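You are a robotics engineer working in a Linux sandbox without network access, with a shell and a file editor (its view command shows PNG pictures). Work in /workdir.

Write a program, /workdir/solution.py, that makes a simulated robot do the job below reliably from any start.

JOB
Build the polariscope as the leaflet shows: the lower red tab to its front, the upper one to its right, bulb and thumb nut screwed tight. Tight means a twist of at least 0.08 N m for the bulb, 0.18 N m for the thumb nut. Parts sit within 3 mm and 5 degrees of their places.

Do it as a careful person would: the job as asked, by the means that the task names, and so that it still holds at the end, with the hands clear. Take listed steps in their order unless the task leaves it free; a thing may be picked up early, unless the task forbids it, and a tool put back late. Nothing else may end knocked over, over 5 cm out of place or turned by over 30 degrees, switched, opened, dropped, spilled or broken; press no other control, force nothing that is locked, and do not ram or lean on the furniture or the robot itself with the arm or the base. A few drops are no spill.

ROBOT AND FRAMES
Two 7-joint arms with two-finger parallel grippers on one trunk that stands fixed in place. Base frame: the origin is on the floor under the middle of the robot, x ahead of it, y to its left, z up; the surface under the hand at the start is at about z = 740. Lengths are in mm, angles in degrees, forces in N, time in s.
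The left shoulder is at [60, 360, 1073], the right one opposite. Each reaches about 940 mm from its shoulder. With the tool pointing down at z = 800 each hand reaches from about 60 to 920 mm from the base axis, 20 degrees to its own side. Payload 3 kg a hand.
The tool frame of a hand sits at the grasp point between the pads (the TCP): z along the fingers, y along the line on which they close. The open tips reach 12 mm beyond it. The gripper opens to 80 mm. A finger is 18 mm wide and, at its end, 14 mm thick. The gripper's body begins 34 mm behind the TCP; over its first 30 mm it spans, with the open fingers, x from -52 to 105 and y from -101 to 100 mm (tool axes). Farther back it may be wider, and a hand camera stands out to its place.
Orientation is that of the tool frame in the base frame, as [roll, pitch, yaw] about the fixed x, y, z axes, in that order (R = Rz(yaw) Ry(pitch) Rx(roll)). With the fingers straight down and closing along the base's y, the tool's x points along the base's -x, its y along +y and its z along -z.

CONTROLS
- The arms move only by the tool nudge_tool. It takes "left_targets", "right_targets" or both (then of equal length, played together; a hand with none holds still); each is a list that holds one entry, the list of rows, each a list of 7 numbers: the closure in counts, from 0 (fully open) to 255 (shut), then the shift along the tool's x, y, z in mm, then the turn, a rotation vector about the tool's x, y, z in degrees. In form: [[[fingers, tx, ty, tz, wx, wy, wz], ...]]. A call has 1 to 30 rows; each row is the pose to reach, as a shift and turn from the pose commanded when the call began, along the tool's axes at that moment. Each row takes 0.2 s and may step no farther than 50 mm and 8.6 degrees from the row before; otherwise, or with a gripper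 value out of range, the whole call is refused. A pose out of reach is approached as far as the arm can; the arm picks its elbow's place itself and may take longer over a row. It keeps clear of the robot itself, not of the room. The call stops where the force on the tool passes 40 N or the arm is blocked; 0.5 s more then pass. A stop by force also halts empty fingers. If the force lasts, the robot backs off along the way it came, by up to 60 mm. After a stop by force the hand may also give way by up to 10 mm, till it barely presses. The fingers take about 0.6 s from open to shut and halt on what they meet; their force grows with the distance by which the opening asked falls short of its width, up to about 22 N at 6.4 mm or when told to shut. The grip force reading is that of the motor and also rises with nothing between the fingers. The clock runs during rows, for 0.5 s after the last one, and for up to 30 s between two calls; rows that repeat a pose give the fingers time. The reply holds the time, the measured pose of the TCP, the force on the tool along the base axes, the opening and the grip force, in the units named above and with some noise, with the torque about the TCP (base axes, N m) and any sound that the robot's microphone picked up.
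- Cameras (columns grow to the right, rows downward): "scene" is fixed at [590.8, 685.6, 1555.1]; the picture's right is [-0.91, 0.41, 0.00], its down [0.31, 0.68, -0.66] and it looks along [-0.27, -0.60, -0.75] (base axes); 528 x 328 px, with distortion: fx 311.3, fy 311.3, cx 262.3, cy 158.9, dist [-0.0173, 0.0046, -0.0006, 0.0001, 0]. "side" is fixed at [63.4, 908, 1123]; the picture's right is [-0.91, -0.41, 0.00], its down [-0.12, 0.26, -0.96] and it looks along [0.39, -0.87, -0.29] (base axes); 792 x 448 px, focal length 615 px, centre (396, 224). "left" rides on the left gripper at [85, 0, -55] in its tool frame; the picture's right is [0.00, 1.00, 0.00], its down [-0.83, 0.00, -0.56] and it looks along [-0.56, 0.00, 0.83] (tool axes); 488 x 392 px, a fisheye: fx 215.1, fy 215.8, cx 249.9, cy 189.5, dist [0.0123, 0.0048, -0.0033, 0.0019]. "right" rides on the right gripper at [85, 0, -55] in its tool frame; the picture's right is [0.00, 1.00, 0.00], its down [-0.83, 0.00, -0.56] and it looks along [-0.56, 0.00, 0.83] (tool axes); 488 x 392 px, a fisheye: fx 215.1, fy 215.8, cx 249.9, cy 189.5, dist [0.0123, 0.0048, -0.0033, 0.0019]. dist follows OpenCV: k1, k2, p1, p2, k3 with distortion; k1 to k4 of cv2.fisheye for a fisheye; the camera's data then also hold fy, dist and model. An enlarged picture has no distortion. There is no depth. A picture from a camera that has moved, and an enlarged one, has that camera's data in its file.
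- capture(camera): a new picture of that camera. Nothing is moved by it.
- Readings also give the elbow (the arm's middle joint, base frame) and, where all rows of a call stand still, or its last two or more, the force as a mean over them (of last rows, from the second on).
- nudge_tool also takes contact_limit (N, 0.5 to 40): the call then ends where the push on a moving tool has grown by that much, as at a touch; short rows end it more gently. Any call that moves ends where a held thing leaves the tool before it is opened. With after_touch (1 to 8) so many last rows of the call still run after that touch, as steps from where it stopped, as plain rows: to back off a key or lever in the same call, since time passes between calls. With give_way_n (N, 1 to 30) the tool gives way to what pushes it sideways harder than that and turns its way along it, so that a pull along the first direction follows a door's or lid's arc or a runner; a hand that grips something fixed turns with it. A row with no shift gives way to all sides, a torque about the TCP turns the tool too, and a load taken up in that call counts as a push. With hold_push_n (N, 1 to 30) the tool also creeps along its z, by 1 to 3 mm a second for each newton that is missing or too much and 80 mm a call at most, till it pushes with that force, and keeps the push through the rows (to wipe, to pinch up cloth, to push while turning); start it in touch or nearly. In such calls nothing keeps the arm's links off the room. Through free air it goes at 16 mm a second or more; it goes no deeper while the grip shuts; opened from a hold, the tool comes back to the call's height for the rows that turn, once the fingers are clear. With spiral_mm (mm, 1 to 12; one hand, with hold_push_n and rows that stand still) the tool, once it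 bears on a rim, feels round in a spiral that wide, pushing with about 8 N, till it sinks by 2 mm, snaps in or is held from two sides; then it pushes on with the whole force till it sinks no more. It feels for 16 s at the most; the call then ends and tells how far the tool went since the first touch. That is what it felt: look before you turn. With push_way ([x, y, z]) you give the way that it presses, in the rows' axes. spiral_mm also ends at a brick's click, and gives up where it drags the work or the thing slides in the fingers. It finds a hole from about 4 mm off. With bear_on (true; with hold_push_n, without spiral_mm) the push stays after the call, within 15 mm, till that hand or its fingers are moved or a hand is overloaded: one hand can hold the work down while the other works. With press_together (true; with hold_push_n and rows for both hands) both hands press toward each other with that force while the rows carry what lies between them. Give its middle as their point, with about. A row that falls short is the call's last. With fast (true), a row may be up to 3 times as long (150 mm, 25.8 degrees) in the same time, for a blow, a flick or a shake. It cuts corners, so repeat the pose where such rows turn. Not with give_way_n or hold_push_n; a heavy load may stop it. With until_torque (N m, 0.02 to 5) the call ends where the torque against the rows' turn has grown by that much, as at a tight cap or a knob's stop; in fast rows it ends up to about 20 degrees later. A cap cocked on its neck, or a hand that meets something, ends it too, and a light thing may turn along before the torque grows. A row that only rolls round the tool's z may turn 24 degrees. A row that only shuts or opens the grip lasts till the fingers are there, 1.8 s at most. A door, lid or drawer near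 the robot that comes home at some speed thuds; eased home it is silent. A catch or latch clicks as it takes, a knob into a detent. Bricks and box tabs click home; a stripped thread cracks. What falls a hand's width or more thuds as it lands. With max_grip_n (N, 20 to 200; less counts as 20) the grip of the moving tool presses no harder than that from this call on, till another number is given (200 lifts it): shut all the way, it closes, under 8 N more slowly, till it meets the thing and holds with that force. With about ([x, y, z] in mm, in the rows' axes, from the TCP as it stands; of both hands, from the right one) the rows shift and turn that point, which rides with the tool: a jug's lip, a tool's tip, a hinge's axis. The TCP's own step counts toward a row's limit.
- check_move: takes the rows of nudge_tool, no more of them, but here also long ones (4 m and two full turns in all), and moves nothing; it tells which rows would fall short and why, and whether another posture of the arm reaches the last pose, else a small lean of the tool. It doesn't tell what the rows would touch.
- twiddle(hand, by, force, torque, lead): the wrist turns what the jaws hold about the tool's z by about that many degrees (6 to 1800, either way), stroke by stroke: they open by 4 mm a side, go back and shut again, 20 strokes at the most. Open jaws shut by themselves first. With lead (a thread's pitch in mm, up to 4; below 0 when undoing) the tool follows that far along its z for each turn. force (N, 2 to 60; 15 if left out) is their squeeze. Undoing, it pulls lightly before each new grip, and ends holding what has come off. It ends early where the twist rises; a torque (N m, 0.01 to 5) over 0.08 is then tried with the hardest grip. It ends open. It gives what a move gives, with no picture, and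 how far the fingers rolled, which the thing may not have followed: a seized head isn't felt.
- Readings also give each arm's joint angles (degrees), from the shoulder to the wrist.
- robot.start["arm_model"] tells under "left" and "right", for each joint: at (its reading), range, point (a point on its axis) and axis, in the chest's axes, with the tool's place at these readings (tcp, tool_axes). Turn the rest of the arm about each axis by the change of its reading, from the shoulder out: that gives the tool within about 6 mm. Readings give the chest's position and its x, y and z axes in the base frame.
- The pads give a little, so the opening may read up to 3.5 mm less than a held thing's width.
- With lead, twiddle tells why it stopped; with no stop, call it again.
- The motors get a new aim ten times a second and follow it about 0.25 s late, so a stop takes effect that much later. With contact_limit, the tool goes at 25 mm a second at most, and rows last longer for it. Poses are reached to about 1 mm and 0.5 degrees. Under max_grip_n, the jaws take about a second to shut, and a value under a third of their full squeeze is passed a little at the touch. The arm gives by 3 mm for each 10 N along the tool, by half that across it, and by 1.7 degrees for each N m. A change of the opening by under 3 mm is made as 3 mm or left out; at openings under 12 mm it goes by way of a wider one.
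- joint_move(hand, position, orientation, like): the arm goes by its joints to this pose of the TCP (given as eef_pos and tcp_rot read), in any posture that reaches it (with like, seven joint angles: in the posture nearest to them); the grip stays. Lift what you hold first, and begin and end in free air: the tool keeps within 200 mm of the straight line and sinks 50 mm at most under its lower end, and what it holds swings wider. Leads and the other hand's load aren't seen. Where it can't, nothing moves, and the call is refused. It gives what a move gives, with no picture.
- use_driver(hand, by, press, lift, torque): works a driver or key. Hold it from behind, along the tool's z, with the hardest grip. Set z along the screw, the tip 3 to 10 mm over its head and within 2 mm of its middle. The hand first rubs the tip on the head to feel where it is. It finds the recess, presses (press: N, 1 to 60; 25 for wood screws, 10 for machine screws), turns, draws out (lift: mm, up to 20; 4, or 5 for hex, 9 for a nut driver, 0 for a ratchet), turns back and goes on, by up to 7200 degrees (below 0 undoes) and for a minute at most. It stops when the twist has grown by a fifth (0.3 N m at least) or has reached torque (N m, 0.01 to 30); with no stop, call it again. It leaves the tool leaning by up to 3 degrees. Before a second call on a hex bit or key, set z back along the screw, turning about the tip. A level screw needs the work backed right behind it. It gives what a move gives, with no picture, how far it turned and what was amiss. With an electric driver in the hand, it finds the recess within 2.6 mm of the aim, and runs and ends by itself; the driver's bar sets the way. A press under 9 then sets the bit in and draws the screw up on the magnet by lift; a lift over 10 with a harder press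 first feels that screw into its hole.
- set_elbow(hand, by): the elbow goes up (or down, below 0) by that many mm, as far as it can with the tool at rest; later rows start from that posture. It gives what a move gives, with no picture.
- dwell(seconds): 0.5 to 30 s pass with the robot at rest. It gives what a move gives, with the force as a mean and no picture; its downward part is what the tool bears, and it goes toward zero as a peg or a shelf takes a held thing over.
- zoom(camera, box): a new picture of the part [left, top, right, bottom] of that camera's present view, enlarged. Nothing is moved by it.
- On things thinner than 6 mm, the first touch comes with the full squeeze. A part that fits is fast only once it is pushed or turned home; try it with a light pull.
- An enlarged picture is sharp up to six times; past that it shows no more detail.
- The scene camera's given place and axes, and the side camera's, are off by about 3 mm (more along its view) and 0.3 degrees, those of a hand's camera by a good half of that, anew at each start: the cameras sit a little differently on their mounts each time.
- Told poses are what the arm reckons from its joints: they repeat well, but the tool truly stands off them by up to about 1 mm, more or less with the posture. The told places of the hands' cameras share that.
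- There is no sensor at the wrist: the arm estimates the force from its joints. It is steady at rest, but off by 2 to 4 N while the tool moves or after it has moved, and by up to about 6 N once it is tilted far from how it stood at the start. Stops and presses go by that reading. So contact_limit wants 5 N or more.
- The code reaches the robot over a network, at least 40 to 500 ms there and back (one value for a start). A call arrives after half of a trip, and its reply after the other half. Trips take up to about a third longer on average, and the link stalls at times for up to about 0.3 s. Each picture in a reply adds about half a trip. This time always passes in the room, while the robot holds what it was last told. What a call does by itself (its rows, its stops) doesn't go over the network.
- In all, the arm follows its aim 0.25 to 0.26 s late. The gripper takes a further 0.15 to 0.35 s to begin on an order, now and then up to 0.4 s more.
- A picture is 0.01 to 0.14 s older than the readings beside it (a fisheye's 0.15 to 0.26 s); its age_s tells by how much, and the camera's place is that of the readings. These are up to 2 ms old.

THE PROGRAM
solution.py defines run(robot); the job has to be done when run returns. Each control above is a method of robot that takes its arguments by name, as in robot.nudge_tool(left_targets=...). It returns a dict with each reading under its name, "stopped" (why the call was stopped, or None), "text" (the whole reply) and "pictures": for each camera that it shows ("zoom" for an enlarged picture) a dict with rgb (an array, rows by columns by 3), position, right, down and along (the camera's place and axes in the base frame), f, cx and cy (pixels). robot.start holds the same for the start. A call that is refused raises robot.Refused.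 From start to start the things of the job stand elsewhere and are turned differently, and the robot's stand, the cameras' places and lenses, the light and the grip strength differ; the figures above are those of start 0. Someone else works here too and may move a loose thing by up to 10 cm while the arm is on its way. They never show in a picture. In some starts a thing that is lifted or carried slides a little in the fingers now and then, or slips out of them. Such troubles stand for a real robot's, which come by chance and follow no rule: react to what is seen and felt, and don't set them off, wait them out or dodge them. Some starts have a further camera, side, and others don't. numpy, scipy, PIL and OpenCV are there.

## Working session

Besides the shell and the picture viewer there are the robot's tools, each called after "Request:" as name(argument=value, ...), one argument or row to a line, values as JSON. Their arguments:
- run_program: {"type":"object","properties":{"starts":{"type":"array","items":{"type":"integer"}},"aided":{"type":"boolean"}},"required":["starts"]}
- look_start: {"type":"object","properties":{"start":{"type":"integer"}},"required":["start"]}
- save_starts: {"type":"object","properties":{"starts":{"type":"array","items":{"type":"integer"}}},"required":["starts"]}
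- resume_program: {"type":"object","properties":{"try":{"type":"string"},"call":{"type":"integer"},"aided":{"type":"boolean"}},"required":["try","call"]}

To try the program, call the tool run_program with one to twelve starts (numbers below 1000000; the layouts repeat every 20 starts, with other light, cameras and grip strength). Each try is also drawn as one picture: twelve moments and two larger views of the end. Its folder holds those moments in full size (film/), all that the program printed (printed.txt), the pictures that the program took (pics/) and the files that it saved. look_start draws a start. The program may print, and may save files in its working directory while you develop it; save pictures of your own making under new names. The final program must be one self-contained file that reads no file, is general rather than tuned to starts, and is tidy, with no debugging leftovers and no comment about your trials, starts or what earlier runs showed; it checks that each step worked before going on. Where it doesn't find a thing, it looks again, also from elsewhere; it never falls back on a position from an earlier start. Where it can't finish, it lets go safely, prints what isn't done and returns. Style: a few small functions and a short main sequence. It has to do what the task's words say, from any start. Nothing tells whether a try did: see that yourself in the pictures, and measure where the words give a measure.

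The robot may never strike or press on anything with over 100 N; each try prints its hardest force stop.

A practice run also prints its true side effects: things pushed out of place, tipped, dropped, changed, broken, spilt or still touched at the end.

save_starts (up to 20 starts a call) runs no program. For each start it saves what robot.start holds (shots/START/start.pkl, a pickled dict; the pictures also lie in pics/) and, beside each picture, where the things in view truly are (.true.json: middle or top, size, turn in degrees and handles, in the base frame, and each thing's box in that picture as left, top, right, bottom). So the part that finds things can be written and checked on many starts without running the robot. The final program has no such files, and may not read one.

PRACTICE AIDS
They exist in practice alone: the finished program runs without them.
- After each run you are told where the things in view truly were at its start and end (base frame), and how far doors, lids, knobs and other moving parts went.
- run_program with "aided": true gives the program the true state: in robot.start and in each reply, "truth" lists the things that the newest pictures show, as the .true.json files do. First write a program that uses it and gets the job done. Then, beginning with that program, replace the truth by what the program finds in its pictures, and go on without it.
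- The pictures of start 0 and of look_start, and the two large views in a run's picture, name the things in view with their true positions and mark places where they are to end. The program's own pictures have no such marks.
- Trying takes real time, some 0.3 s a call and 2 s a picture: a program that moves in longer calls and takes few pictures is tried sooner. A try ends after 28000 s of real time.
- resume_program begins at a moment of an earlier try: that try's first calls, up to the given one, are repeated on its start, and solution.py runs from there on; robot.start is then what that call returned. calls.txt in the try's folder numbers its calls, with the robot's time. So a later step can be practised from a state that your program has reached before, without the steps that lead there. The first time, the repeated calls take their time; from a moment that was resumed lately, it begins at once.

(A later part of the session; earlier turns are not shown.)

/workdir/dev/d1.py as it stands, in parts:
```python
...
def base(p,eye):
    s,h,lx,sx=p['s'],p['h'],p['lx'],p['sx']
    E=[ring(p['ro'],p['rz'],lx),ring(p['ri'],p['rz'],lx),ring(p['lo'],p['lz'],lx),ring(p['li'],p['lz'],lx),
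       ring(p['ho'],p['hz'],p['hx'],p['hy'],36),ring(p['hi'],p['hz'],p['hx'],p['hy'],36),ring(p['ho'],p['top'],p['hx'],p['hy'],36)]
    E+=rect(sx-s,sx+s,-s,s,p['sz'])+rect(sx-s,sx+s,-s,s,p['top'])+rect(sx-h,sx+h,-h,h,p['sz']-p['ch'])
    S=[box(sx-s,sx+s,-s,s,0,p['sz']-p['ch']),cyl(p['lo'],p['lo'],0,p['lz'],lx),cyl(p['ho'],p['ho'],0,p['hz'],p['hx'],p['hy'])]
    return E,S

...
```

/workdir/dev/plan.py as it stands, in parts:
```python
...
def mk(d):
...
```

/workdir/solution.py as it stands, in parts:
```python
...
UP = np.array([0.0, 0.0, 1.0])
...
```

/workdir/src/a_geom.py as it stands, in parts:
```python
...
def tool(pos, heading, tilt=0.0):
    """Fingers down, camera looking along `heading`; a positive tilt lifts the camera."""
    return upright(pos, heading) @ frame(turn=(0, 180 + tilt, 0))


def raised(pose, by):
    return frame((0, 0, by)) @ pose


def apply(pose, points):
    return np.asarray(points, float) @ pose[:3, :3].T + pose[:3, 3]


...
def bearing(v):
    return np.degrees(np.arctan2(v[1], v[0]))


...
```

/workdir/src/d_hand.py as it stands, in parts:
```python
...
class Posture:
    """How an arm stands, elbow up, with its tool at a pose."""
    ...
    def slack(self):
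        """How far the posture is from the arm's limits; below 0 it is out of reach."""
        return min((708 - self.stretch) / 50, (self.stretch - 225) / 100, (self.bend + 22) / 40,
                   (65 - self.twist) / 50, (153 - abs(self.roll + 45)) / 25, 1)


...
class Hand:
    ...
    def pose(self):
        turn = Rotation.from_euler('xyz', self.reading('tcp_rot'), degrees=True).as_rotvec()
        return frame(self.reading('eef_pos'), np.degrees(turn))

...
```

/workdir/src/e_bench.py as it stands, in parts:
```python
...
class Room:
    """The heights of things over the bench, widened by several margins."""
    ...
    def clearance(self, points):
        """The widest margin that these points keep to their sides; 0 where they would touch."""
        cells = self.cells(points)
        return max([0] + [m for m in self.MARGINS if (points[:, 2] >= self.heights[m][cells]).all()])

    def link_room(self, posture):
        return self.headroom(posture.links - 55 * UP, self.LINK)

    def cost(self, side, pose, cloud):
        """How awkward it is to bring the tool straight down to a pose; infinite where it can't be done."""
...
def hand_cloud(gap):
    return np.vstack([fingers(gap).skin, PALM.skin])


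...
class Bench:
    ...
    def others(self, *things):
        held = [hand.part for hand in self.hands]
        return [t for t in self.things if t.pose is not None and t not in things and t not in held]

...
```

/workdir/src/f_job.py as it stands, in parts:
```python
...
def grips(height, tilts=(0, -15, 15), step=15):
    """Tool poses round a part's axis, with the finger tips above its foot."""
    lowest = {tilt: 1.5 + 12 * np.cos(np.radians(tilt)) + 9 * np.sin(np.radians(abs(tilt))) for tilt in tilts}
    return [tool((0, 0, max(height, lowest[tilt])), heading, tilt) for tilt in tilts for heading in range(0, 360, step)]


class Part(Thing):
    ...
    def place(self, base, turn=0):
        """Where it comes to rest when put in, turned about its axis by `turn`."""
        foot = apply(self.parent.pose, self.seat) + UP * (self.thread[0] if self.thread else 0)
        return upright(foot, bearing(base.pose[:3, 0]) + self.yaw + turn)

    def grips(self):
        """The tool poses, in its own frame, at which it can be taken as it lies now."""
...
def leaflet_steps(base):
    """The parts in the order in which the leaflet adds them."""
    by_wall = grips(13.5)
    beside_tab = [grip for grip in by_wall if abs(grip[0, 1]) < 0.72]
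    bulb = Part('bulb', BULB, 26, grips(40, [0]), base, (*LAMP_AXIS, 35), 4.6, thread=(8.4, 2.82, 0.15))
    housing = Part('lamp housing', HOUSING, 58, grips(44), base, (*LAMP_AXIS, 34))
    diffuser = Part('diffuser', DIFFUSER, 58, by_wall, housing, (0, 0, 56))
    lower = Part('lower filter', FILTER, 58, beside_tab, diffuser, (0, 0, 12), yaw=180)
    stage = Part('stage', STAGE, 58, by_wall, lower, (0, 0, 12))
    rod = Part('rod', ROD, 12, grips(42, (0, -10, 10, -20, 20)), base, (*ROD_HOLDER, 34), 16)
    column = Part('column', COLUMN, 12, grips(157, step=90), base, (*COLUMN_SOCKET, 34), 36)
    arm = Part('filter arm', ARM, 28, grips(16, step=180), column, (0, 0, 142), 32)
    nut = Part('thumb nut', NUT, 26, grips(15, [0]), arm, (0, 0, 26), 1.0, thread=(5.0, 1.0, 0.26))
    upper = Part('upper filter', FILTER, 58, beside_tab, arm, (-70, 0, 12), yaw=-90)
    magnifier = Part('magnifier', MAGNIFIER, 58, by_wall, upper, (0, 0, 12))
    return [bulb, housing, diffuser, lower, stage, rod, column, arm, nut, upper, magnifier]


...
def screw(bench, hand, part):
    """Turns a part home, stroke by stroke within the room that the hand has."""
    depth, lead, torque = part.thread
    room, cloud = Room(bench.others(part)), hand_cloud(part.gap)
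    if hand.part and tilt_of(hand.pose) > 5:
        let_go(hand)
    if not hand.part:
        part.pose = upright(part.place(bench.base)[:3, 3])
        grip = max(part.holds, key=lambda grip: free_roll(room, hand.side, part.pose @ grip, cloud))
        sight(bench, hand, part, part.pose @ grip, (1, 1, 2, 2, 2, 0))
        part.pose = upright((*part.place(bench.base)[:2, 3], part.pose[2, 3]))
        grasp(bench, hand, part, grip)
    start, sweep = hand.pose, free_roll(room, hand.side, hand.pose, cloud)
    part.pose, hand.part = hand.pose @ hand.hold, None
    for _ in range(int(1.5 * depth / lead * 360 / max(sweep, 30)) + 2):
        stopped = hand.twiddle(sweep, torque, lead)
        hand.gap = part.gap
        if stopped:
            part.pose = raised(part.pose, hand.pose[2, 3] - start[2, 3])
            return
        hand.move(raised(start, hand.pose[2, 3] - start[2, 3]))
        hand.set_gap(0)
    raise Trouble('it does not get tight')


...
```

```bash
cd /workdir; sed -i "s/grips(42, (0, -10, 10, -20, 20))/grips(44, (-20, 20, -30, 30))/; s/BULB, 26, grips(40, \[0\])/BULB, 26, grips(40, (0, -10, 10, -20, 20))/" src/f_job.py
sed -i "s/grip = max(part.holds, key=/grip = max(grips(40, [0]), key=/" src/f_job.py
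cat > dev/plan2.py <<'E'
from plan import *
hd=lambda T:bearing(np.cross(T[:3,1],UP))
tl=lambda T:np.degrees(np.arcsin(T[2,0]))
for d in RUNS:
    b,parts=mk(d); p=parts[0]
    if p.pose[2,2]>.7: continue
    room=Room(b.others(p)); c=hand_cloud(p.gap)
    print(d,p.pose[:3,3],'axis %.0f'%bearing(p.pose[:3,2]),'base',b.base.pose[:2,3])
    for g in p.grips():
        s=p.pose@g
        o='   pick %4d/%3d c%2d'%(hd(s),round(tl(s)),room.clearance(apply(s,c)))
        for side in ('left','right'):
            P=Posture(side,s); ends=[p.place(b.base,t)@g for t in range(0,360,15)]
            o+='  %s slack %.2f (st %d tw %d be %d ro %d) link %4d; place ok %2d'%(side[0],min(Posture(side,raised(s,k)).slack() for k in (0,70,200)),P.stretch,P.twist,P.bend,P.roll,room.link_room(P),sum(room.cost(side,e,c)<np.inf for e in ends))
        if round(tl(s)) in (20,35,45,-15): print(o,'clear',sum(room.clearance(apply(e,c))>0 for e in ends))
E
python3 dev/plan2.py
```

```text
runs/014_start20 [ 424.75 -130.38  753.  ] axis -172 base [470. -30.]
   pick -172/ 20 c 4  l slack 0.33 (st 512 tw 48 be 24 ro -70) link  130; place ok  0  r slack -0.38 (st 301 tw 29 be -25 ro -170) link  109; place ok  0 clear 0
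   pick -172/ 35 c 8  l slack -0.14 (st 518 tw 71 be 34 ro -47) link  115; place ok  0  r slack -0.67 (st 300 tw 30 be -48 ro -164) link   81; place ok  1 clear 15
   pick -172/ 45 c 8  l slack -0.32 (st 521 tw 80 be 42 ro -37) link   91; place ok  2  r slack -1.03 (st 312 tw 33 be -63 ro -161) link   48; place ok  3 clear 17
   pick    7/-15 c 4  l slack 0.38 (st 510 tw 36 be 22 ro 98) link  129; place ok  0  r slack -0.16 (st 308 tw 31 be -17 ro 6) link  121; place ok  2 clear 7
runs/014_start21 [ 463.37 -156.6   753.  ] axis -154 base [470. -30.]
   pick -154/ 20 c 8  l slack 0.60 (st 574 tw 34 be 36 ro -67) link  116; place ok  0  r slack -0.11 (st 302 tw 0 be -26 ro -179) link  107; place ok  0 clear 0
   pick -154/ 35 c14  l slack 0.25 (st 584 tw 52 be 46 ro -51) link  113; place ok  0  r slack -0.77 (st 298 tw 0 be -52 ro -179) link   68; place ok  0 clear 15
   pick -154/ 45 c 4  l slack 0.10 (st 593 tw 60 be 54 ro -44) link   90; place ok  1  r slack -1.18 (st 310 tw 1 be -69 ro -179) link   44; place ok  1 clear 16
   pick   25/-15 c 4  l slack 0.09 (st 571 tw 27 be 34 ro 105) link  116; place ok  1  r slack 0.10 (st 309 tw 0 be -17 ro 0) link  120; place ok  1 clear 7
runs/014_start2 [ 426.48 -138.04  753.  ] axis -11 base [520. -30.]
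   pick  -11/ 20 c 0  l slack 1.00 (st 625 tw 14 be 59 ro 28) link  131; place ok  0  r slack 0.91 (st 443 tw 19 be 37 ro 19) link  134; place ok  0 clear 0
   pick  -11/ 35 c 0  l slack 0.70 (st 672 tw 19 be 80 ro 26) link  -48; place ok  0  r slack 0.86 (st 492 tw 21 be 57 ro 15) link  -48; place ok  1 clear 16
   pick  -10/ 45 c 0  l slack 0.07 (st 704 tw 22 be 97 ro 27) link  -72; place ok  2  r slack 0.84 (st 526 tw 22 be 69 ro 14) link  -72; place ok  2 clear 19
   pick  169/-15 c 0  l slack 1.00 (st 610 tw 11 be 52 ro -149) link  130; place ok  1  r slack 0.94 (st 427 tw 17 be 31 ro -158) link  159; place ok  3 clear 9
runs/014_start5 [ 647.99 -149.56  753.  ] axis 115 base [570. -30.]
   pick  115/ 20 c 0  l slack -1.01 (st 618 tw 24 be 20 ro 133) link   84; place ok  0  r slack 0.61 (st 556 tw 34 be 37 ro -60) link   85; place ok  0 clear 0
   pick  115/ 35 c 0  l slack -0.38 (st 613 tw 79 be 13 ro 81) link   61; place ok  0  r slack 0.31 (st 571 tw 49 be 48 ro -46) link   61; place ok  0 clear 16
   pick  115/ 45 c 0  l slack -0.26 (st 621 tw 73 be -17 ro -124) link   37; place ok  2  r slack 0.18 (st 583 tw 56 be 57 ro -40) link   37; place ok  2 clear 19
   pick  -65/-15 c 0  l slack 1.00 (st 627 tw 14 be 26 ro -37) link   90; place ok  0  r slack -0.21 (st 551 tw 27 be 33 ro 113) link   90; place ok  3 clear 9
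runs/014_start8 [ 501.27 -103.98  753.  ] axis -47 base [570.  20.]
   pick  -46/ 20 c 0  l slack 0.68 (st 671 tw 0 be 70 ro 0) link  -24; place ok  0  r slack 0.62 (st 478 tw 33 be 35 ro 40) link  -24; place ok  0 clear 0
   pick  -46/ 35 c 0  l slack -0.47 (st 730 tw 0 be 105 ro 0) link  -16; place ok  1  r slack 0.46 (st 508 tw 42 be 50 ro 31) link  -16; place ok  0 clear 16
   pick  -46/ 45 c 0  l slack -1.22 (st 769 tw 0 be 114 ro 0) link  -10; place ok  3  r slack 0.39 (st 529 tw 45 be 61 ro 27) link   35; place ok  1 clear 19
   pick  133/-15 c 0  l slack 0.70 (st 652 tw 0 be 62 ro -180) link  -19; place ok  0  r slack 0.71 (st 469 tw 29 be 30 ro -134) link  -19; place ok  2 clear 9
runs/015_start10 [ 517.06 -189.19  753.  ] axis -4 base [520. -80.]
   pick   -4/ 20 c 0  l slack -0.14 (st 715 tw 13 be 79 ro 36) link  109; place ok  0  r slack 1.00 (st 513 tw 9 be 47 ro 13) link    4; place ok  0 clear 0
   pick   -4/ 35 c 0  l slack -1.03 (st 759 tw 20 be 98 ro 35) link   82; place ok  0  r slack 1.00 (st 568 tw 11 be 68 ro 11) link    0; place ok  0 clear 14
   pick   -4/ 45 c 0  l slack -1.63 (st 789 tw 26 be 106 ro 35) link    9; place ok  1  r slack 1.00 (st 605 tw 12 be 81 ro 11) link    9; place ok  2 clear 16
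   pick  176/-15 c 0  l slack 0.14 (st 701 tw 10 be 69 ro -142) link  108; place ok  0  r slack 1.00 (st 496 tw 8 be 40 ro -165) link    2; place ok  0 clear 6
runs/015_start11 [ 511.04 -148.64  753.  ] axis -3 base [520. -30.]
   pick   -3/ 20 c 0  l slack 0.51 (st 682 tw 13 be 68 ro 33) link    7; place ok  0  r slack 1.00 (st 521 tw 10 be 47 ro 15) link    7; place ok  0 clear 0
   pick   -3/ 35 c 0  l slack -0.38 (st 727 tw 20 be 98 ro 34) link   68; place ok  0  r slack 1.00 (st 575 tw 13 be 68 ro 13) link    0; place ok  1 clear 17
   pick   -3/ 45 c 0  l slack -0.99 (st 757 tw 25 be 106 ro 34) link   -4; place ok  4  r slack 1.00 (st 611 tw 14 be 82 ro 13) link  -11; place ok  4 clear 19
   pick  177/-15 c 0  l slack 0.80 (st 667 tw 11 be 61 ro -145) link   12; place ok  1  r slack 1.00 (st 504 tw 9 be 40 ro -163) link   12; place ok  3 clear 9
runs/015_start14 [ 674.   -183.45  753.  ] axis 179 base [570. -80.]
   pick  179/ 20 c 0  l slack 0.70 (st 673 tw 24 be 35 ro -117) link   91; place ok  0  r slack 0.35 (st 509 tw 47 be 5 ro -121) link  121; place ok  0 clear 0
   pick  179/ 35 c 0  l slack 0.18 (st 661 tw 55 be 28 ro -89) link   80; place ok  0  r slack -0.48 (st 478 tw 38 be -25 ro -191) link   31; place ok  0 clear 14
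   pick  179/ 45 c 0  l slack -0.24 (st 658 tw 77 be 30 ro -70) link   57; place ok  2  r slack -1.05 (st 474 tw 30 be -40 ro -184) link   33; place ok  1 clear 18
   pick   -1/-15 c 0  l slack 0.54 (st 680 tw 16 be 39 ro 55) link   12; place ok  0  r slack 0.63 (st 492 tw 33 be 7 ro 48) link   12; place ok  2 clear 8
runs/015_start15 [476.11 -81.27 753.  ] axis -165 base [470.  20.]
   pick -165/ 20 c 0  l slack 0.32 (st 508 tw 48 be 24 ro -69) link  115; place ok  0  r slack -1.00 (st 362 tw 33 be -18 ro -183) link  109; place ok  0 clear 0
   pick -165/ 35 c 0  l slack -0.14 (st 515 tw 72 be 34 ro -46) link  115; place ok  0  r slack -0.50 (st 350 tw 26 be -42 ro -173) link   64; place ok  0 clear 13
   pick -165/ 45 c 0  l slack -0.32 (st 518 tw 80 be 43 ro -36) link   91; place ok  1  r slack -0.87 (st 357 tw 27 be -56 ro -171) link   45; place ok  1 clear 17
   pick   14/-15 c 0  l slack 0.35 (st 507 tw 37 be 22 ro 99) link  113; place ok  1  r slack -0.47 (st 390 tw 59 be -9 ro -26) link  123; place ok  2 clear 8
runs/015_start16 [ 542.42 -400.75  753.  ] axis 66 base [520. -30.]
   pick   65/ 20 c 0  l slack -1.26 (st 771 tw 20 be 59 ro 109) link  -34; place ok  0  r slack 0.66 (st 463 tw 32 be 35 ro -35) link   83; place ok  0 clear 0
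   pick   65/ 35 c 0  l slack -1.00 (st 757 tw 38 be 55 ro 97) link  -55; place ok  0  r slack 0.53 (st 496 tw 38 be 51 ro -27) link  103; place ok  1 clear 12
   pick   66/ 45 c 0  l slack -0.91 (st 753 tw 51 be 54 ro 88) link  -70; place ok  3  r slack 0.48 (st 521 tw 41 be 62 ro -24) link   92; place ok  3 clear 17
   pick -114/-15 c 0  l slack -1.39 (st 777 tw 14 be 61 ro -66) link  -28; place ok  0  r slack -1.08 (st 452 tw 28 be 29 ro -219) link   88; place ok  3 clear 9
runs/015_start18 [625.14   3.72 753.  ] axis -6 base [520.  20.]
   pick   -6/ 20 c 0  l slack 0.34 (st 689 tw 7 be 73 ro 19) link    1; place ok  0  r slack 0.50 (st 682 tw 11 be 70 ro 28) link    1; place ok  0 clear 0
   pick   -6/ 35 c 0  l slack -0.71 (st 743 tw 12 be 103 ro 20) link -106; place ok  0  r slack -0.45 (st 730 tw 17 be 100 ro 29) link -106; place ok  0 clear 12
   pick   -6/ 45 c 0  l slack -1.42 (st 779 tw 15 be 112 ro 20) link -165; place ok  0  r slack -1.11 (st 763 tw 21 be 108 ro 29) link -165; place ok  0 clear 14
   pick  174/-15 c 0  l slack 0.70 (st 672 tw 6 be 64 ro -160) link   34; place ok  0  r slack 0.82 (st 666 tw 9 be 62 ro -150) link   34; place ok  1 clear 6
runs/015_start19 [ 650.84 -128.93  753.  ] axis 67 base [570.  70.]
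   pick   66/ 20 c 0  l slack 0.74 (st 669 tw 27 be 47 ro 82) link   85; place ok  0  r slack 1.00 (st 637 tw 14 be 60 ro -31) link    1; place ok  0 clear 0
   pick   66/ 35 c 0  l slack 0.39 (st 671 tw 45 be 52 ro 67) link   26; place ok  0  r slack 0.49 (st 683 tw 20 be 82 ro -29) link   26; place ok  0 clear 14
   pick   66/ 45 c 0  l slack 0.18 (st 676 tw 55 be 58 ro 60) link  -18; place ok  1  r slack -0.11 (st 713 tw 24 be 100 ro -31) link  -18; place ok  1 clear 16
   pick -113/-15 c 0  l slack 0.75 (st 670 tw 20 be 47 ro -92) link  104; place ok  0  r slack -0.74 (st 623 tw 12 be 53 ro -212) link    0; place ok  1 clear 7
```

```bash
cd /workdir; cat > dev/plan3.py <<'E'
from plan import *
hd=lambda T:bearing(np.cross(T[:3,1],UP))
tl=lambda T:np.degrees(np.arcsin(T[2,0]))
for d in [RUNS[i] for i in (0,2,5,14,18,19)]:
    b,parts=mk(d); p=parts[0]
    room=Room(b.others(p)); c=hand_cloud(p.gap)
    print(d,'base',b.base.pose[:2,3])
    for h in range(-180,180,15):
        e=tool(p.place(b.base)[:3,3]+37*UP,h,-45)
        o='  h %4d c%2d'%(h,room.clearance(apply(e,c)))
        for side in ('left','right'):
            for k in (0,150):
                P=Posture(side,raised(e,k))
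                o+='  %s st %d tw %2d be %3d ro %4d'%(side[0],P.stretch,P.twist,P.bend,P.roll)+(' link %4d'%room.link_room(P) if k==0 else ' |')
        print(o)
E
python3 dev/plan3.py
```

```text
runs/014_start20 base [470. -30.]
  h -180 c 0  l st 594 tw 25 be  81 ro -156 link  101  l st 597 tw 24 be  95 ro -150 |  r st 562 tw 22 be  79 ro -160 link  101  r st 566 tw 21 be  94 ro -154 |
  h -165 c 0  l st 567 tw 34 be  74 ro -150 link  101  l st 568 tw 32 be  87 ro -142 |  r st 580 tw 14 be  84 ro -166 link  101  r st 586 tw 13 be  99 ro -163 |
  h -150 c 0  l st 537 tw 44 be  66 ro -145 link  137  l st 534 tw 40 be  77 ro -135 |  r st 590 tw  5 be  87 ro -174 link  137  r st 598 tw  5 be 102 ro -173 |
  h -135 c 0  l st 506 tw 55 be  57 ro -142 link  137  l st 498 tw 48 be  67 ro -129 |  r st 592 tw  2 be  87 ro -182 link  137  r st 600 tw  2 be 102 ro -182 |
  h -120 c14  l st 478 tw 68 be  49 ro -141 link  154  l st 463 tw 57 be  56 ro -124 |  r st 585 tw 10 be  85 ro -190 link  154  r st 592 tw 10 be 100 ro -192 |
  h -105 c14  l st 457 tw 84 be  40 ro -141 link  154  l st 434 tw 67 be  45 ro -119 |  r st 570 tw 19 be  81 ro -197 link  154  r st 576 tw 18 be  96 ro -201 |
  h  -90 c14  l st 487 tw 83 be -40 ro   23 link   97  l st 414 tw 79 be  32 ro -116 |  r st 548 tw 27 be  75 ro -203 link  171  r st 551 tw 26 be  90 ro -209 |
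  h  -75 c14  l st 425 tw 53 be -39 ro    8 link   98  l st 400 tw 81 be -19 ro   59 |  r st 521 tw 37 be  69 ro -208 link  165  r st 521 tw 34 be  82 ro -217 |
  h  -60 c14  l st 389 tw 24 be -42 ro    1 link   49  l st 378 tw 55 be -24 ro   31 |  r st 491 tw 47 be  61 ro -211 link  110  r st 487 tw 42 be  73 ro -223 |
  h  -45 c 4  l st 378 tw  0 be -43 ro    0 link   48  l st 339 tw  1 be -22 ro    0 |  r st 462 tw 60 be  53 ro -214 link  110  r st 451 tw 50 be  64 ro  130 |
  h  -30 c 2  l st 390 tw 26 be -42 ro   -1 link   48  l st 382 tw 57 be -24 ro  -32 |  r st 437 tw 74 be  46 ro -214 link  110  r st 418 tw 60 be  53 ro  125 |
  h  -15 c22  l st 428 tw 54 be -39 ro   -9 link   92  l st 460 tw 85 be  32 ro  125 |  r st 499 tw 81 be  44 ro -206 link   57  r st 390 tw 71 be  41 ro  120 |
  h    0 c22  l st 490 tw 84 be -40 ro  -24 link   97  l st 414 tw 79 be  33 ro  116 |  r st 422 tw 70 be -41 ro  -10 link   92  r st 374 tw 85 be  29 ro  118 |
  h   15 c22  l st 458 tw 83 be  41 ro -218 link  154  l st 435 tw 67 be  45 ro  119 |  r st 372 tw 41 be -44 ro    0 link   92  r st 380 tw 77 be -31 ro  -39 |
  h   30 c14  l st 480 tw 68 be  49 ro -218 link  154  l st 465 tw 56 be  57 ro  124 |  r st 347 tw 16 be -47 ro    1 link  109  r st 318 tw 38 be -26 ro  -18 |
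  h   45 c14  l st 508 tw 54 be  58 ro -217 link  171  l st 500 tw 47 be  68 ro  130 |  r st 343 tw  6 be -48 ro    0 link   93  r st 302 tw 16 be -25 ro    7 |
  h   60 c14  l st 538 tw 43 be  66 ro -214 link  171  l st 535 tw 39 be  78 ro -223 |  r st 359 tw 31 be -46 ro    0 link   93  r st 353 tw 64 be -28 ro   32 |
  h   75 c14  l st 568 tw 33 be  74 ro -209 link  150  l st 569 tw 31 be  87 ro -216 |  r st 398 tw 58 be -42 ro    5 link  109  r st 434 tw 84 be  36 ro -129 |
  h   90 c14  l st 595 tw 24 be  82 ro -203 link   -8  l st 599 tw 24 be  95 ro -209 |  r st 461 tw 86 be -42 ro   18 link  -67  r st 382 tw 76 be  36 ro -119 |
  h  105 c14  l st 616 tw 16 be  88 ro -196 link   -8  l st 621 tw 16 be 102 ro -200 |  r st 428 tw 81 be  43 ro -145 link   -8  r st 405 tw 65 be  48 ro -123 |
  h  120 c14  l st 629 tw  8 be  92 ro -188 link   -8  l st 636 tw  8 be 106 ro -190 |  r st 451 tw 66 be  50 ro -145 link   -8  r st 437 tw 54 be  59 ro -128 |
  h  135 c 0  l st 633 tw  0 be  93 ro -179 link  137  l st 640 tw  0 be 107 ro -179 |  r st 479 tw 52 be  58 ro -147 link  137  r st 472 tw 45 be  69 ro -133 |
  h  150 c 0  l st 628 tw  8 be  91 ro -171 link  137  l st 635 tw  8 be 106 ro -169 |  r st 509 tw 41 be  66 ro -150 link  137  r st 507 tw 37 be  79 ro -140 |
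  h  165 c 0  l st 615 tw 16 be  87 ro -163 link  101  l st 620 tw 16 be 101 ro -159 |  r st 537 tw 31 be  73 ro -154 link  101  r st 539 tw 29 be  87 ro -147 |
runs/014_start2 base [520. -30.]
  h -180 c 0  l st 634 tw 23 be  87 ro -155 link  110  l st 638 tw 23 be 100 ro -150 |  r st 604 tw 20 be  85 ro -159 link  110  r st 609 tw 20 be  98 ro -155 |
  h -165 c 0  l st 608 tw 31 be  79 ro -148 link  101  l st 609 tw 30 be  92 ro -142 |  r st 621 tw 12 be  90 ro -167 link  101  r st 628 tw 12 be 104 ro -164 |
  h -150 c 0  l st 577 tw 40 be  70 ro -143 link  110  l st 575 tw 38 be  82 ro -135 |  r st 630 tw  3 be  92 ro -175 link  110  r st 637 tw  4 be 107 ro -174 |
  h -135 c 0  l st 545 tw 51 be  61 ro -140 link  115  l st 539 tw 46 be  71 ro -128 |  r st 630 tw  4 be  92 ro -184 link  115  r st 637 tw  4 be 107 ro -185 |
  h -120 c14  l st 516 tw 63 be  52 ro -137 link  159  l st 504 tw 54 be  60 ro -123 |  r st 621 tw 12 be  89 ro -192 link  159  r st 627 tw 12 be 104 ro -195 |
  h -105 c14  l st 492 tw 78 be  42 ro -137 link  159  l st 473 tw 63 be  48 ro -118 |  r st 603 tw 21 be  84 ro -200 link  159  r st 608 tw 20 be  98 ro -205 |
  h  -90 c14  l st 481 tw 85 be -34 ro   42 link  171  l st 450 tw 74 be  35 ro -114 |  r st 579 tw 29 be  78 ro -206 link  171  r st 581 tw 28 be  91 ro -213 |
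  h  -75 c14  l st 479 tw 65 be -36 ro   19 link  112  l st 445 tw 86 be  22 ro -110 |  r st 550 tw 38 be  70 ro -211 link  159  r st 549 tw 36 be  82 ro -220 |
  h  -60 c14  l st 430 tw 34 be -37 ro    6 link   92  l st 440 tw 73 be -24 ro   46 |  r st 520 tw 49 be  61 ro -215 link  154  r st 514 tw 44 be  72 ro  132 |
  h  -45 c22  l st 412 tw  5 be -39 ro    0 link   92  l st 378 tw 14 be -20 ro    8 |  r st 490 tw 61 be  53 ro -218 link  154  r st 478 tw 52 be  62 ro  127 |
  h  -30 c22  l st 419 tw 21 be -38 ro   -3 link   92  l st 408 tw 51 be -21 ro  -32 |  r st 465 tw 76 be  44 ro -218 link  154  r st 446 tw 62 be  51 ro  122 |
  h  -15 c22  l st 455 tw 52 be -36 ro  -13 link   99  l st 486 tw 86 be  29 ro  120 |  r st 454 tw 87 be -36 ro  -38 link  159  r st 421 tw 73 be  38 ro  117 |
  h    0 c22  l st 518 tw 84 be -38 ro  -30 link  105  l st 444 tw 80 be  30 ro  113 |  r st 452 tw 68 be -39 ro  -15 link   99  r st 407 tw 86 be  26 ro  115 |
  h   15 c22  l st 485 tw 84 be  39 ro -222 link  159  l st 462 tw 68 be  43 ro  116 |  r st 402 tw 38 be -41 ro   -4 link   97  r st 411 tw 75 be -28 ro  -42 |
  h   30 c14  l st 505 tw 69 be  48 ro -222 link  159  l st 490 tw 58 be  55 ro  121 |  r st 379 tw 12 be -43 ro    0 link  109  r st 348 tw 28 be -23 ro  -15 |
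  h   45 c14  l st 533 tw 56 be  57 ro -220 link  171  l st 524 tw 49 be  66 ro  126 |  r st 380 tw 13 be -43 ro    0 link  109  r st 349 tw 30 be -23 ro   16 |
  h   60 c14  l st 564 tw 45 be  66 ro -217 link  170  l st 560 tw 41 be  77 ro  132 |  r st 403 tw 39 be -41 ro    4 link  109  r st 414 tw 77 be -28 ro   43 |
  h   75 c14  l st 595 tw 35 be  76 ro -213 link  171  l st 596 tw 33 be  88 ro -220 |  r st 454 tw 69 be -39 ro   15 link  111  r st 407 tw 86 be  26 ro -115 |
  h   90 c 8  l st 624 tw 26 be  84 ro -207 link  171  l st 627 tw 26 be  97 ro -213 |  r st 528 tw 81 be  43 ro -147 link  100  r st 421 tw 72 be  39 ro -118 |
  h  105 c14  l st 647 tw 18 be  91 ro -200 link  150  l st 652 tw 18 be 105 ro -204 |  r st 466 tw 75 be  45 ro -141 link  150  r st 447 tw 61 be  51 ro -122 |
  h  120 c14  l st 662 tw 10 be  97 ro -191 link   -8  l st 669 tw 10 be 111 ro -193 |  r st 491 tw 61 be  53 ro -142 link   -8  r st 480 tw 52 be  62 ro -127 |
  h  135 c 0  l st 669 tw  1 be  99 ro -182 link   -8  l st 676 tw  1 be 113 ro -182 |  r st 521 tw 49 be  62 ro -144 link   -8  r st 516 tw 43 be  73 ro -133 |
  h  150 c 0  l st 666 tw  6 be  98 ro -172 link   -8  l st 673 tw  7 be 112 ro -170 |  r st 552 tw 38 be  70 ro -148 link   -8  r st 551 tw 35 be  83 ro -139 |
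  h  165 c 0  l st 654 tw 15 be  94 ro -163 link  101  l st 660 tw 15 be 108 ro -159 |  r st 580 tw 29 be  78 ro -153 link  101  r st 583 tw 28 be  91 ro -146 |
runs/014_start5 base [570. -30.]
  h -180 c 0  l st 676 tw 21 be  95 ro -154 link  101  l st 680 tw 22 be 108 ro -149 |  r st 648 tw 19 be  91 ro -159 link  101  r st 652 tw 19 be 105 ro -154 |
  h -165 c 0  l st 650 tw 29 be  86 ro -147 link  101  l st 651 tw 29 be  97 ro -141 |  r st 664 tw 10 be  97 ro -167 link  101  r st 670 tw 11 be 111 ro -165 |
  h -150 c 0  l st 619 tw 38 be  76 ro -141 link  137  l st 618 tw 36 be  87 ro -134 |  r st 671 tw  2 be 100 ro -177 link  137  r st 678 tw  2 be 114 ro -176 |
  h -135 c 0  l st 586 tw 47 be  65 ro -137 link  137  l st 582 tw 44 be  75 ro -127 |  r st 669 tw  6 be  99 ro -187 link  137  r st 676 tw  6 be 113 ro -188 |
  h -120 c14  l st 555 tw 58 be  55 ro -134 link  171  l st 546 tw 51 be  63 ro -121 |  r st 658 tw 14 be  95 ro -196 link  171  r st 663 tw 14 be 108 ro -199 |
  h -105 c14  l st 529 tw 72 be  45 ro -132 link  154  l st 513 tw 60 be  51 ro -116 |  r st 638 tw 22 be  88 ro -204 link  154  r st 642 tw 22 be 101 ro -209 |
  h  -90 c14  l st 513 tw 87 be  35 ro -132 link  154  l st 488 tw 70 be  38 ro -112 |  r st 612 tw 31 be  80 ro -210 link  154  r st 614 tw 30 be  92 ro -217 |
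  h  -75 c14  l st 539 tw 80 be -35 ro   34 link  102  l st 473 tw 81 be  25 ro -109 |  r st 582 tw 40 be  71 ro -215 link  154  r st 580 tw 37 be  83 ro -224 |
  h  -60 c14  l st 478 tw 45 be -33 ro   14 link   94  l st 489 tw 85 be  12 ro  -98 |  r st 550 tw 50 be  62 ro -219 link  154  r st 544 tw 45 be  72 ro  129 |
  h  -45 c22  l st 449 tw 12 be -34 ro    3 link   97  l st 427 tw 33 be -17 ro   22 |  r st 520 tw 62 be  52 ro -222 link  159  r st 509 tw 53 be  61 ro  123 |
  h  -30 c22  l st 451 tw 17 be -34 ro   -4 link   97  l st 440 tw 47 be -18 ro  -32 |  r st 496 tw 76 be  43 ro -223 link  159  r st 477 tw 63 be  49 ro  118 |
  h  -15 c22  l st 486 tw 51 be -33 ro  -17 link  100  l st 516 tw 83 be  27 ro  113 |  r st 483 tw 87 be -34 ro  -42 link  159  r st 453 tw 73 be  36 ro  114 |
  h    0 c22  l st 551 tw 86 be -36 ro  -37 link  104  l st 475 tw 79 be  27 ro  109 |  r st 486 tw 68 be -36 ro  -21 link  101  r st 446 tw 85 be  23 ro  110 |
  h   15 c22  l st 515 tw 84 be  37 ro  132 link  154  l st 491 tw 68 be  41 ro  113 |  r st 435 tw 36 be -37 ro   -7 link   92  r st 449 tw 76 be -24 ro  -48 |
  h   30 c14  l st 533 tw 69 be  47 ro  133 link  154  l st 518 tw 58 be  53 ro  117 |  r st 414 tw  7 be -38 ro   -1 link   92  r st 382 tw 19 be -20 ro  -11 |
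  h   45 c14  l st 560 tw 56 be  57 ro  134 link  154  l st 552 tw 50 be  66 ro  122 |  r st 420 tw 19 be -38 ro    3 link   92  r st 406 tw 47 be -21 ro   29 |
  h   60 c14  l st 592 tw 46 be  67 ro -222 link  167  l st 588 tw 42 be  77 ro  128 |  r st 454 tw 50 be -36 ro   12 link  110  r st 460 tw 86 be  16 ro -103 |
  h   75 c 4  l st 624 tw 36 be  77 ro -217 link  150  l st 624 tw 35 be  89 ro -224 |  r st 516 tw 82 be -38 ro   29 link  -30  r st 445 tw 80 be  29 ro -113 |
  h   90 c14  l st 655 tw 28 be  87 ro -211 link   -8  l st 657 tw 28 be  99 ro -217 |  r st 487 tw 85 be  38 ro -136 link   -8  r st 462 tw 68 be  42 ro -116 |
  h  105 c14  l st 680 tw 20 be  97 ro -204 link   -8  l st 684 tw 21 be 109 ro -208 |  r st 505 tw 70 be  47 ro -137 link   -8  r st 490 tw 58 be  54 ro -120 |
  h  120 c14  l st 698 tw 12 be 104 ro -195 link   -8  l st 703 tw 13 be 118 ro -198 |  r st 533 tw 56 be  56 ro -138 link   -8  r st 524 tw 50 be  66 ro -126 |
  h  135 c 0  l st 707 tw  3 be 109 ro -184 link  137  l st 713 tw  4 be 124 ro -185 |  r st 564 tw 45 be  66 ro -141 link   47  r st 560 tw 41 be  77 ro -131 |
  h  150 c 0  l st 706 tw  5 be 108 ro -173 link  137  l st 712 tw  5 be 123 ro -171 |  r st 595 tw 36 be  75 ro -146 link  137  r st 595 tw 34 be  87 ro -138 |
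  h  165 c 0  l st 695 tw 13 be 103 ro -163 link  101  l st 700 tw 14 be 117 ro -159 |  r st 624 tw 27 be  84 ro -151 link  101  r st 627 tw 27 be  96 ro -146 |
runs/015_start14 base [570. -80.]
  h -180 c 0  l st 702 tw 23 be 100 ro -149 link   94  l st 705 tw 25 be 112 ro -144 |  r st 627 tw 16 be  89 ro -162 link   94  r st 633 tw 16 be 103 ro -158 |
  h -165 c 0  l st 674 tw 31 be  88 ro -142 link  101  l st 675 tw 31 be  99 ro -136 |  r st 641 tw  8 be  93 ro -171 link  101  r st 647 tw  8 be 108 ro -169 |
  h -150 c 0  l st 641 tw 39 be  77 ro -137 link  136  l st 640 tw 38 be  87 ro -129 |  r st 645 tw  0 be  95 ro -180 link  136  r st 652 tw  0 be 109 ro -180 |
  h -135 c 0  l st 608 tw 49 be  65 ro -133 link  137  l st 603 tw 45 be  75 ro -123 |  r st 641 tw  8 be  93 ro -188 link  137  r st 647 tw  8 be 108 ro -190 |
  h -120 c14  l st 577 tw 59 be  54 ro -130 link  145  l st 567 tw 52 be  62 ro -118 |  r st 627 tw 16 be  89 ro -197 link  145  r st 633 tw 16 be 103 ro -201 |
  h -105 c14  l st 552 tw 72 be  43 ro -128 link  145  l st 536 tw 61 be  49 ro -113 |  r st 606 tw 25 be  83 ro -204 link  145  r st 609 tw 24 be  96 ro -210 |
  h  -90 c14  l st 537 tw 87 be  33 ro -128 link  154  l st 512 tw 70 be  36 ro -108 |  r st 579 tw 33 be  75 ro -210 link  154  r st 580 tw 32 be  88 ro -217 |
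  h  -75 c14  l st 566 tw 81 be -32 ro   41 link  106  l st 499 tw 81 be  22 ro -105 |  r st 548 tw 43 be  67 ro -215 link  154  r st 546 tw 39 be  78 ro -224 |
  h  -60 c14  l st 503 tw 42 be -29 ro   17 link  111  l st 491 tw 73 be  -9 ro   64 |  r st 517 tw 54 be  58 ro -218 link  171  r st 510 tw 47 be  68 ro  129 |
  h  -45 c22  l st 477 tw  6 be -30 ro    2 link   99  l st 450 tw 19 be -14 ro   13 |  r st 489 tw 67 be  49 ro -219 link  154  r st 475 tw 56 be  57 ro  123 |
  h  -30 c22  l st 488 tw 28 be -30 ro  -10 link   93  l st 512 tw 82 be -17 ro  -64 |  r st 468 tw 83 be  40 ro -219 link  154  r st 445 tw 66 be  45 ro  119 |
  h  -15 c22  l st 539 tw 67 be -30 ro  -31 link  101  l st 504 tw 82 be  17 ro  100 |  r st 503 tw 85 be -40 ro  -26 link   98  r st 425 tw 78 be  32 ro  115 |
  h    0 c22  l st 531 tw 84 be -29 ro  -49 link  154  l st 506 tw 74 be  31 ro  106 |  r st 439 tw 55 be -38 ro  -11 link   93  r st 472 tw 84 be  32 ro  123 |
  h   15 c22  l st 544 tw 78 be  40 ro  128 link  171  l st 526 tw 64 be  44 ro  111 |  r st 401 tw 26 be -40 ro   -2 link  109  r st 394 tw 58 be -24 ro  -34 |
  h   30 c14  l st 567 tw 64 be  50 ro  129 link  171  l st 555 tw 55 be  57 ro  116 |  r st 389 tw  0 be -42 ro    0 link  109  r st 351 tw  0 be -21 ro    0 |
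  h   45 c14  l st 596 tw 52 be  61 ro  132 link  159  l st 589 tw 48 be  70 ro  121 |  r st 401 tw 26 be -40 ro    2 link   97  r st 394 tw 58 be -24 ro   34 |
  h   60 c14  l st 629 tw 43 be  72 ro -224 link  159  l st 626 tw 40 be  82 ro  127 |  r st 439 tw 55 be -38 ro   11 link   98  r st 472 tw 84 be  32 ro -123 |
  h   75 c14  l st 662 tw 34 be  84 ro -219 link  159  l st 662 tw 34 be  95 ro  134 |  r st 503 tw 85 be -40 ro   26 link  104  r st 425 tw 78 be  32 ro -115 |
  h   90 c 2  l st 692 tw 26 be  96 ro -213 link  159  l st 694 tw 27 be 107 ro -218 |  r st 468 tw 83 be  40 ro -140 link  159  r st 445 tw 66 be  45 ro -119 |
  h  105 c14  l st 716 tw 19 be 109 ro -206 link   -8  l st 720 tw 22 be 125 ro -211 |  r st 489 tw 67 be  49 ro -140 link   -8  r st 475 tw 56 be  57 ro -123 |
  h  120 c14  l st 733 tw 11 be 117 ro -195 link   -8  l st 738 tw 12 be 129 ro -197 |  r st 517 tw 54 be  58 ro -141 link   -8  r st 510 tw 47 be  68 ro -129 |
  h  135 c 0  l st 740 tw  1 be 119 ro -182 link   -8  l st 746 tw  1 be 131 ro -182 |  r st 548 tw 43 be  67 ro -144 link   -8  r st 546 tw 39 be  78 ro -135 |
  h  150 c 0  l st 736 tw  7 be 118 ro -169 link  122  l st 742 tw  8 be 130 ro -167 |  r st 579 tw 33 be  75 ro -149 link   53  r st 580 tw 32 be  88 ro -142 |
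  h  165 c 0  l st 723 tw 16 be 115 ro -156 link  101  l st 728 tw 18 be 127 ro -153 |  r st 606 tw 25 be  83 ro -155 link  101  r st 609 tw 24 be  96 ro -149 |
runs/015_start18 base [520.  20.]
  h -180 c 0  l st 609 tw 21 be  85 ro -159 link  137  l st 614 tw 20 be  99 ro -154 |  r st 629 tw 22 be  87 ro -156 link  137  r st 633 tw 22 be 100 ro -151 |
  h -165 c 0  l st 584 tw 29 be  78 ro -152 link  101  l st 587 tw 28 be  91 ro -146 |  r st 649 tw 14 be  93 ro -164 link  101  r st 654 tw 14 be 107 ro -160 |
  h -150 c 0  l st 556 tw 39 be  70 ro -147 link  110  l st 555 tw 36 be  82 ro -138 |  r st 660 tw  6 be  97 ro -172 link  110  r st 667 tw  6 be 111 ro -171 |
  h -135 c 0  l st 525 tw 49 be  62 ro -143 link  110  l st 519 tw 44 be  73 ro -132 |  r st 662 tw  2 be  98 ro -182 link  110  r st 669 tw  2 be 112 ro -182 |
  h -120 c 0  l st 495 tw 61 be  53 ro -141 link  110  l st 484 tw 52 be  62 ro -126 |  r st 655 tw 10 be  95 ro -191 link  110  r st 662 tw 10 be 109 ro -194 |
  h -105 c 0  l st 470 tw 76 be  44 ro -140 link  110  l st 451 tw 62 be  51 ro -121 |  r st 639 tw 18 be  90 ro -200 link  110  r st 644 tw 19 be 104 ro -204 |
  h  -90 c14  l st 532 tw 82 be  43 ro -146 link   60  l st 426 tw 73 be  38 ro -117 |  r st 616 tw 27 be  83 ro -207 link  110  r st 619 tw 26 be  96 ro -213 |
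  h  -75 c14  l st 458 tw 68 be -39 ro   16 link  100  l st 412 tw 86 be  25 ro -115 |  r st 588 tw 36 be  75 ro -213 link  171  r st 588 tw 34 be  87 ro -220 |
  h  -60 c14  l st 407 tw 38 be -40 ro    4 link  109  l st 418 tw 76 be -27 ro   44 |  r st 556 tw 45 be  66 ro -217 link  154  r st 553 tw 41 be  77 ro  132 |
  h  -45 c22  l st 385 tw 11 be -42 ro    0 link   92  l st 353 tw 28 be -22 ro   15 |  r st 525 tw 57 be  56 ro -220 link  154  r st 516 tw 49 be  66 ro  126 |
  h  -30 c22  l st 385 tw 13 be -42 ro    0 link   92  l st 357 tw 32 be -22 ro  -17 |  r st 498 tw 70 be  47 ro -221 link  154  r st 483 tw 58 be  54 ro  121 |
  h  -15 c22  l st 410 tw 40 be -40 ro   -5 link   97  l st 422 tw 78 be -28 ro  -45 |  r st 480 tw 85 be  38 ro -222 link  154  r st 455 tw 69 be  42 ro  116 |
  h    0 c22  l st 462 tw 70 be -39 ro  -17 link   94  l st 413 tw 85 be  26 ro  115 |  r st 507 tw 81 be -38 ro  -27 link  106  r st 437 tw 81 be  29 ro  113 |
  h   15 c22  l st 535 tw 80 be  43 ro -214 link  104  l st 427 tw 72 be  39 ro  117 |  r st 445 tw 49 be -37 ro  -11 link   93  r st 468 tw 89 be -29 ro  -55 |
  h   30 c14  l st 472 tw 75 be  45 ro -219 link  154  l st 453 tw 61 be  51 ro  122 |  r st 412 tw 20 be -39 ro   -2 link   92  r st 397 tw 47 be -21 ro  -28 |
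  h   45 c14  l st 497 tw 60 be  53 ro -218 link  154  l st 486 tw 52 be  63 ro  127 |  r st 406 tw  6 be -39 ro    0 link   92  r st 373 tw 16 be -20 ro    9 |
  h   60 c 8  l st 527 tw 48 be  62 ro -216 link  154  l st 522 tw 43 be  73 ro  132 |  r st 425 tw 34 be -38 ro    6 link   93  r st 435 tw 73 be -24 ro   45 |
  h   75 c 0  l st 558 tw 38 be  71 ro -212 link  159  l st 557 tw 35 be  83 ro -220 |  r st 474 tw 66 be -37 ro   19 link   91  r st 439 tw 86 be  23 ro -111 |
  h   90 c 8  l st 586 tw 29 be  79 ro -206 link   -8  l st 589 tw 28 be  92 ro -213 |  r st 476 tw 86 be -34 ro   41 link   -8  r st 445 tw 74 be  36 ro -115 |
  h  105 c 8  l st 610 tw 20 be  85 ro -200 link   -8  l st 615 tw 20 be  99 ro -205 |  r st 487 tw 77 be  43 ro -137 link   -8  r st 468 tw 63 be  48 ro -119 |
  h  120 c14  l st 627 tw 12 be  90 ro -192 link   -8  l st 634 tw 12 be 105 ro -195 |  r st 511 tw 63 be  52 ro -138 link   -8  r st 500 tw 54 be  60 ro -124 |
  h  135 c 0  l st 636 tw  3 be  93 ro -184 link   23  l st 643 tw  3 be 108 ro -185 |  r st 541 tw 51 be  61 ro -140 link   23  r st 535 tw 45 be  71 ro -129 |
  h  150 c 0  l st 636 tw  4 be  93 ro -175 link  137  l st 643 tw  4 be 108 ro -174 |  r st 573 tw 40 be  70 ro -144 link   43  r st 571 tw 37 be  82 ro -135 |
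  h  165 c 0  l st 627 tw 12 be  90 ro -166 link  101  l st 633 tw 12 be 104 ro -163 |  r st 603 tw 31 be  79 ro -149 link   97  r st 604 tw 30 be  91 ro -143 |
runs/015_start19 base [570.  70.]
  h -180 c 0  l st 631 tw 17 be  90 ro -162 link  101  l st 636 tw 17 be 103 ro -158 |  r st 696 tw 23 be  99 ro -150 link  101  r st 700 tw 24 be 111 ro -145 |
  h -165 c 0  l st 609 tw 25 be  83 ro -154 link  101  l st 613 tw 25 be  96 ro -149 |  r st 717 tw 15 be 112 ro -158 link  101  r st 722 tw 18 be 127 ro -153 |
  h -150 c 0  l st 582 tw 34 be  75 ro -148 link  110  l st 583 tw 32 be  88 ro -141 |  r st 730 tw  7 be 118 ro -170 link  110  r st 736 tw  8 be 130 ro -168 |
  h -135 c 0  l st 551 tw 44 be  67 ro -144 link  110  l st 548 tw 40 be  78 ro -134 |  r st 733 tw  2 be 119 ro -182 link  110  r st 739 tw  2 be 131 ro -183 |
  h -120 c 0  l st 520 tw 55 be  58 ro -141 link  110  l st 512 tw 48 be  67 ro -128 |  r st 725 tw 11 be 117 ro -195 link  110  r st 731 tw 12 be 129 ro -198 |
  h -105 c 0  l st 492 tw 68 be  49 ro -139 link  110  l st 478 tw 57 be  56 ro -123 |  r st 709 tw 19 be 105 ro -205 link  110  r st 713 tw 21 be 119 ro -209 |
  h  -90 c14  l st 471 tw 83 be  40 ro -139 link  110  l st 448 tw 67 be  44 ro -118 |  r st 684 tw 27 be  94 ro -212 link  110  r st 687 tw 27 be 105 ro -218 |
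  h  -75 c14  l st 505 tw 85 be -39 ro   27 link  115  l st 429 tw 79 be  32 ro -115 |  r st 654 tw 34 be  82 ro -218 link  159  r st 654 tw 34 be  93 ro  134 |
  h  -60 c14  l st 442 tw 54 be -38 ro   11 link   98  l st 474 tw 85 be  31 ro -122 |  r st 622 tw 43 be  71 ro -223 link  159  r st 619 tw 41 be  81 ro  127 |
  h  -45 c22  l st 404 tw 24 be -40 ro    2 link   97  l st 396 tw 56 be -23 ro   33 |  r st 589 tw 53 be  60 ro  132 link  159  r st 582 tw 48 be  69 ro  122 |
  h  -30 c22  l st 394 tw  1 be -41 ro    0 link   97  l st 357 tw  3 be -21 ro   -2 |  r st 560 tw 65 be  49 ro  130 link  154  r st 547 tw 56 be  56 ro  116 |
  h  -15 c22  l st 407 tw 28 be -40 ro   -3 link   92  l st 404 tw 62 be -24 ro  -37 |  r st 538 tw 79 be  39 ro  129 link  154  r st 519 tw 65 be  43 ro  111 |
  h    0 c22  l st 448 tw 58 be -38 ro  -13 link   93  l st 481 tw 83 be  33 ro  121 |  r st 526 tw 83 be -29 ro  -48 link  154  r st 500 tw 75 be  30 ro  107 |
  h   15 c22  l st 513 tw 88 be -40 ro  -29 link  116  l st 430 tw 77 be  33 ro  115 |  r st 528 tw 64 be -31 ro  -28 link   99  r st 500 tw 83 be  17 ro  101 |
  h   30 c14  l st 473 tw 81 be  41 ro -220 link  154  l st 451 tw 66 be  46 ro  119 |  r st 481 tw 26 be -30 ro   -9 link  109  r st 496 tw 74 be -17 ro  -56 |
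  h   45 c14  l st 495 tw 66 be  50 ro -220 link  154  l st 481 tw 56 be  58 ro  123 |  r st 471 tw  7 be -31 ro    2 link   92  r st 445 tw 22 be -15 ro   15 |
  h   60 c 8  l st 524 tw 53 be  59 ro -218 link  154  l st 516 tw 47 be  69 ro  129 |  r st 497 tw 42 be -30 ro   16 link   94  r st 486 tw 73 be -10 ro   63 |
  h   75 c 8  l st 555 tw 42 be  68 ro -215 link  150  l st 552 tw 39 be  79 ro -224 |  r st 560 tw 81 be -33 ro   39 link  -56  r st 493 tw 81 be  23 ro -106 |
  h   90 c14  l st 585 tw 33 be  76 ro -210 link   -8  l st 586 tw 31 be  89 ro -217 |  r st 532 tw 87 be  34 ro -129 link   -8  r st 507 tw 70 be  36 ro -109 |
  h  105 c14  l st 612 tw 24 be  84 ro -204 link   -8  l st 616 tw 24 be  97 ro -209 |  r st 547 tw 72 be  44 ro -129 link   -8  r st 531 tw 61 be  49 ro -113 |
  h  120 c14  l st 633 tw 16 be  90 ro -197 link   -8  l st 639 tw 16 be 104 ro -200 |  r st 572 tw 59 be  54 ro -131 link   -8  r st 563 tw 52 be  62 ro -119 |
  h  135 c 0  l st 646 tw  7 be  94 ro -188 link  137  l st 653 tw  8 be 109 ro -190 |  r st 604 tw 48 be  65 ro -134 link   35  r st 599 tw 45 be  75 ro -124 |
  h  150 c 0  l st 650 tw  0 be  96 ro -179 link  136  l st 657 tw  0 be 110 ro -179 |  r st 637 tw 39 be  76 ro -138 link   78  r st 635 tw 38 be  87 ro -130 |
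  h  165 c 0  l st 645 tw  8 be  94 ro -170 link  101  l st 652 tw  9 be 108 ro -168 |  r st 669 tw 31 be  88 ro -143 link  101  r st 670 tw 31 be  99 ro -137 |
```

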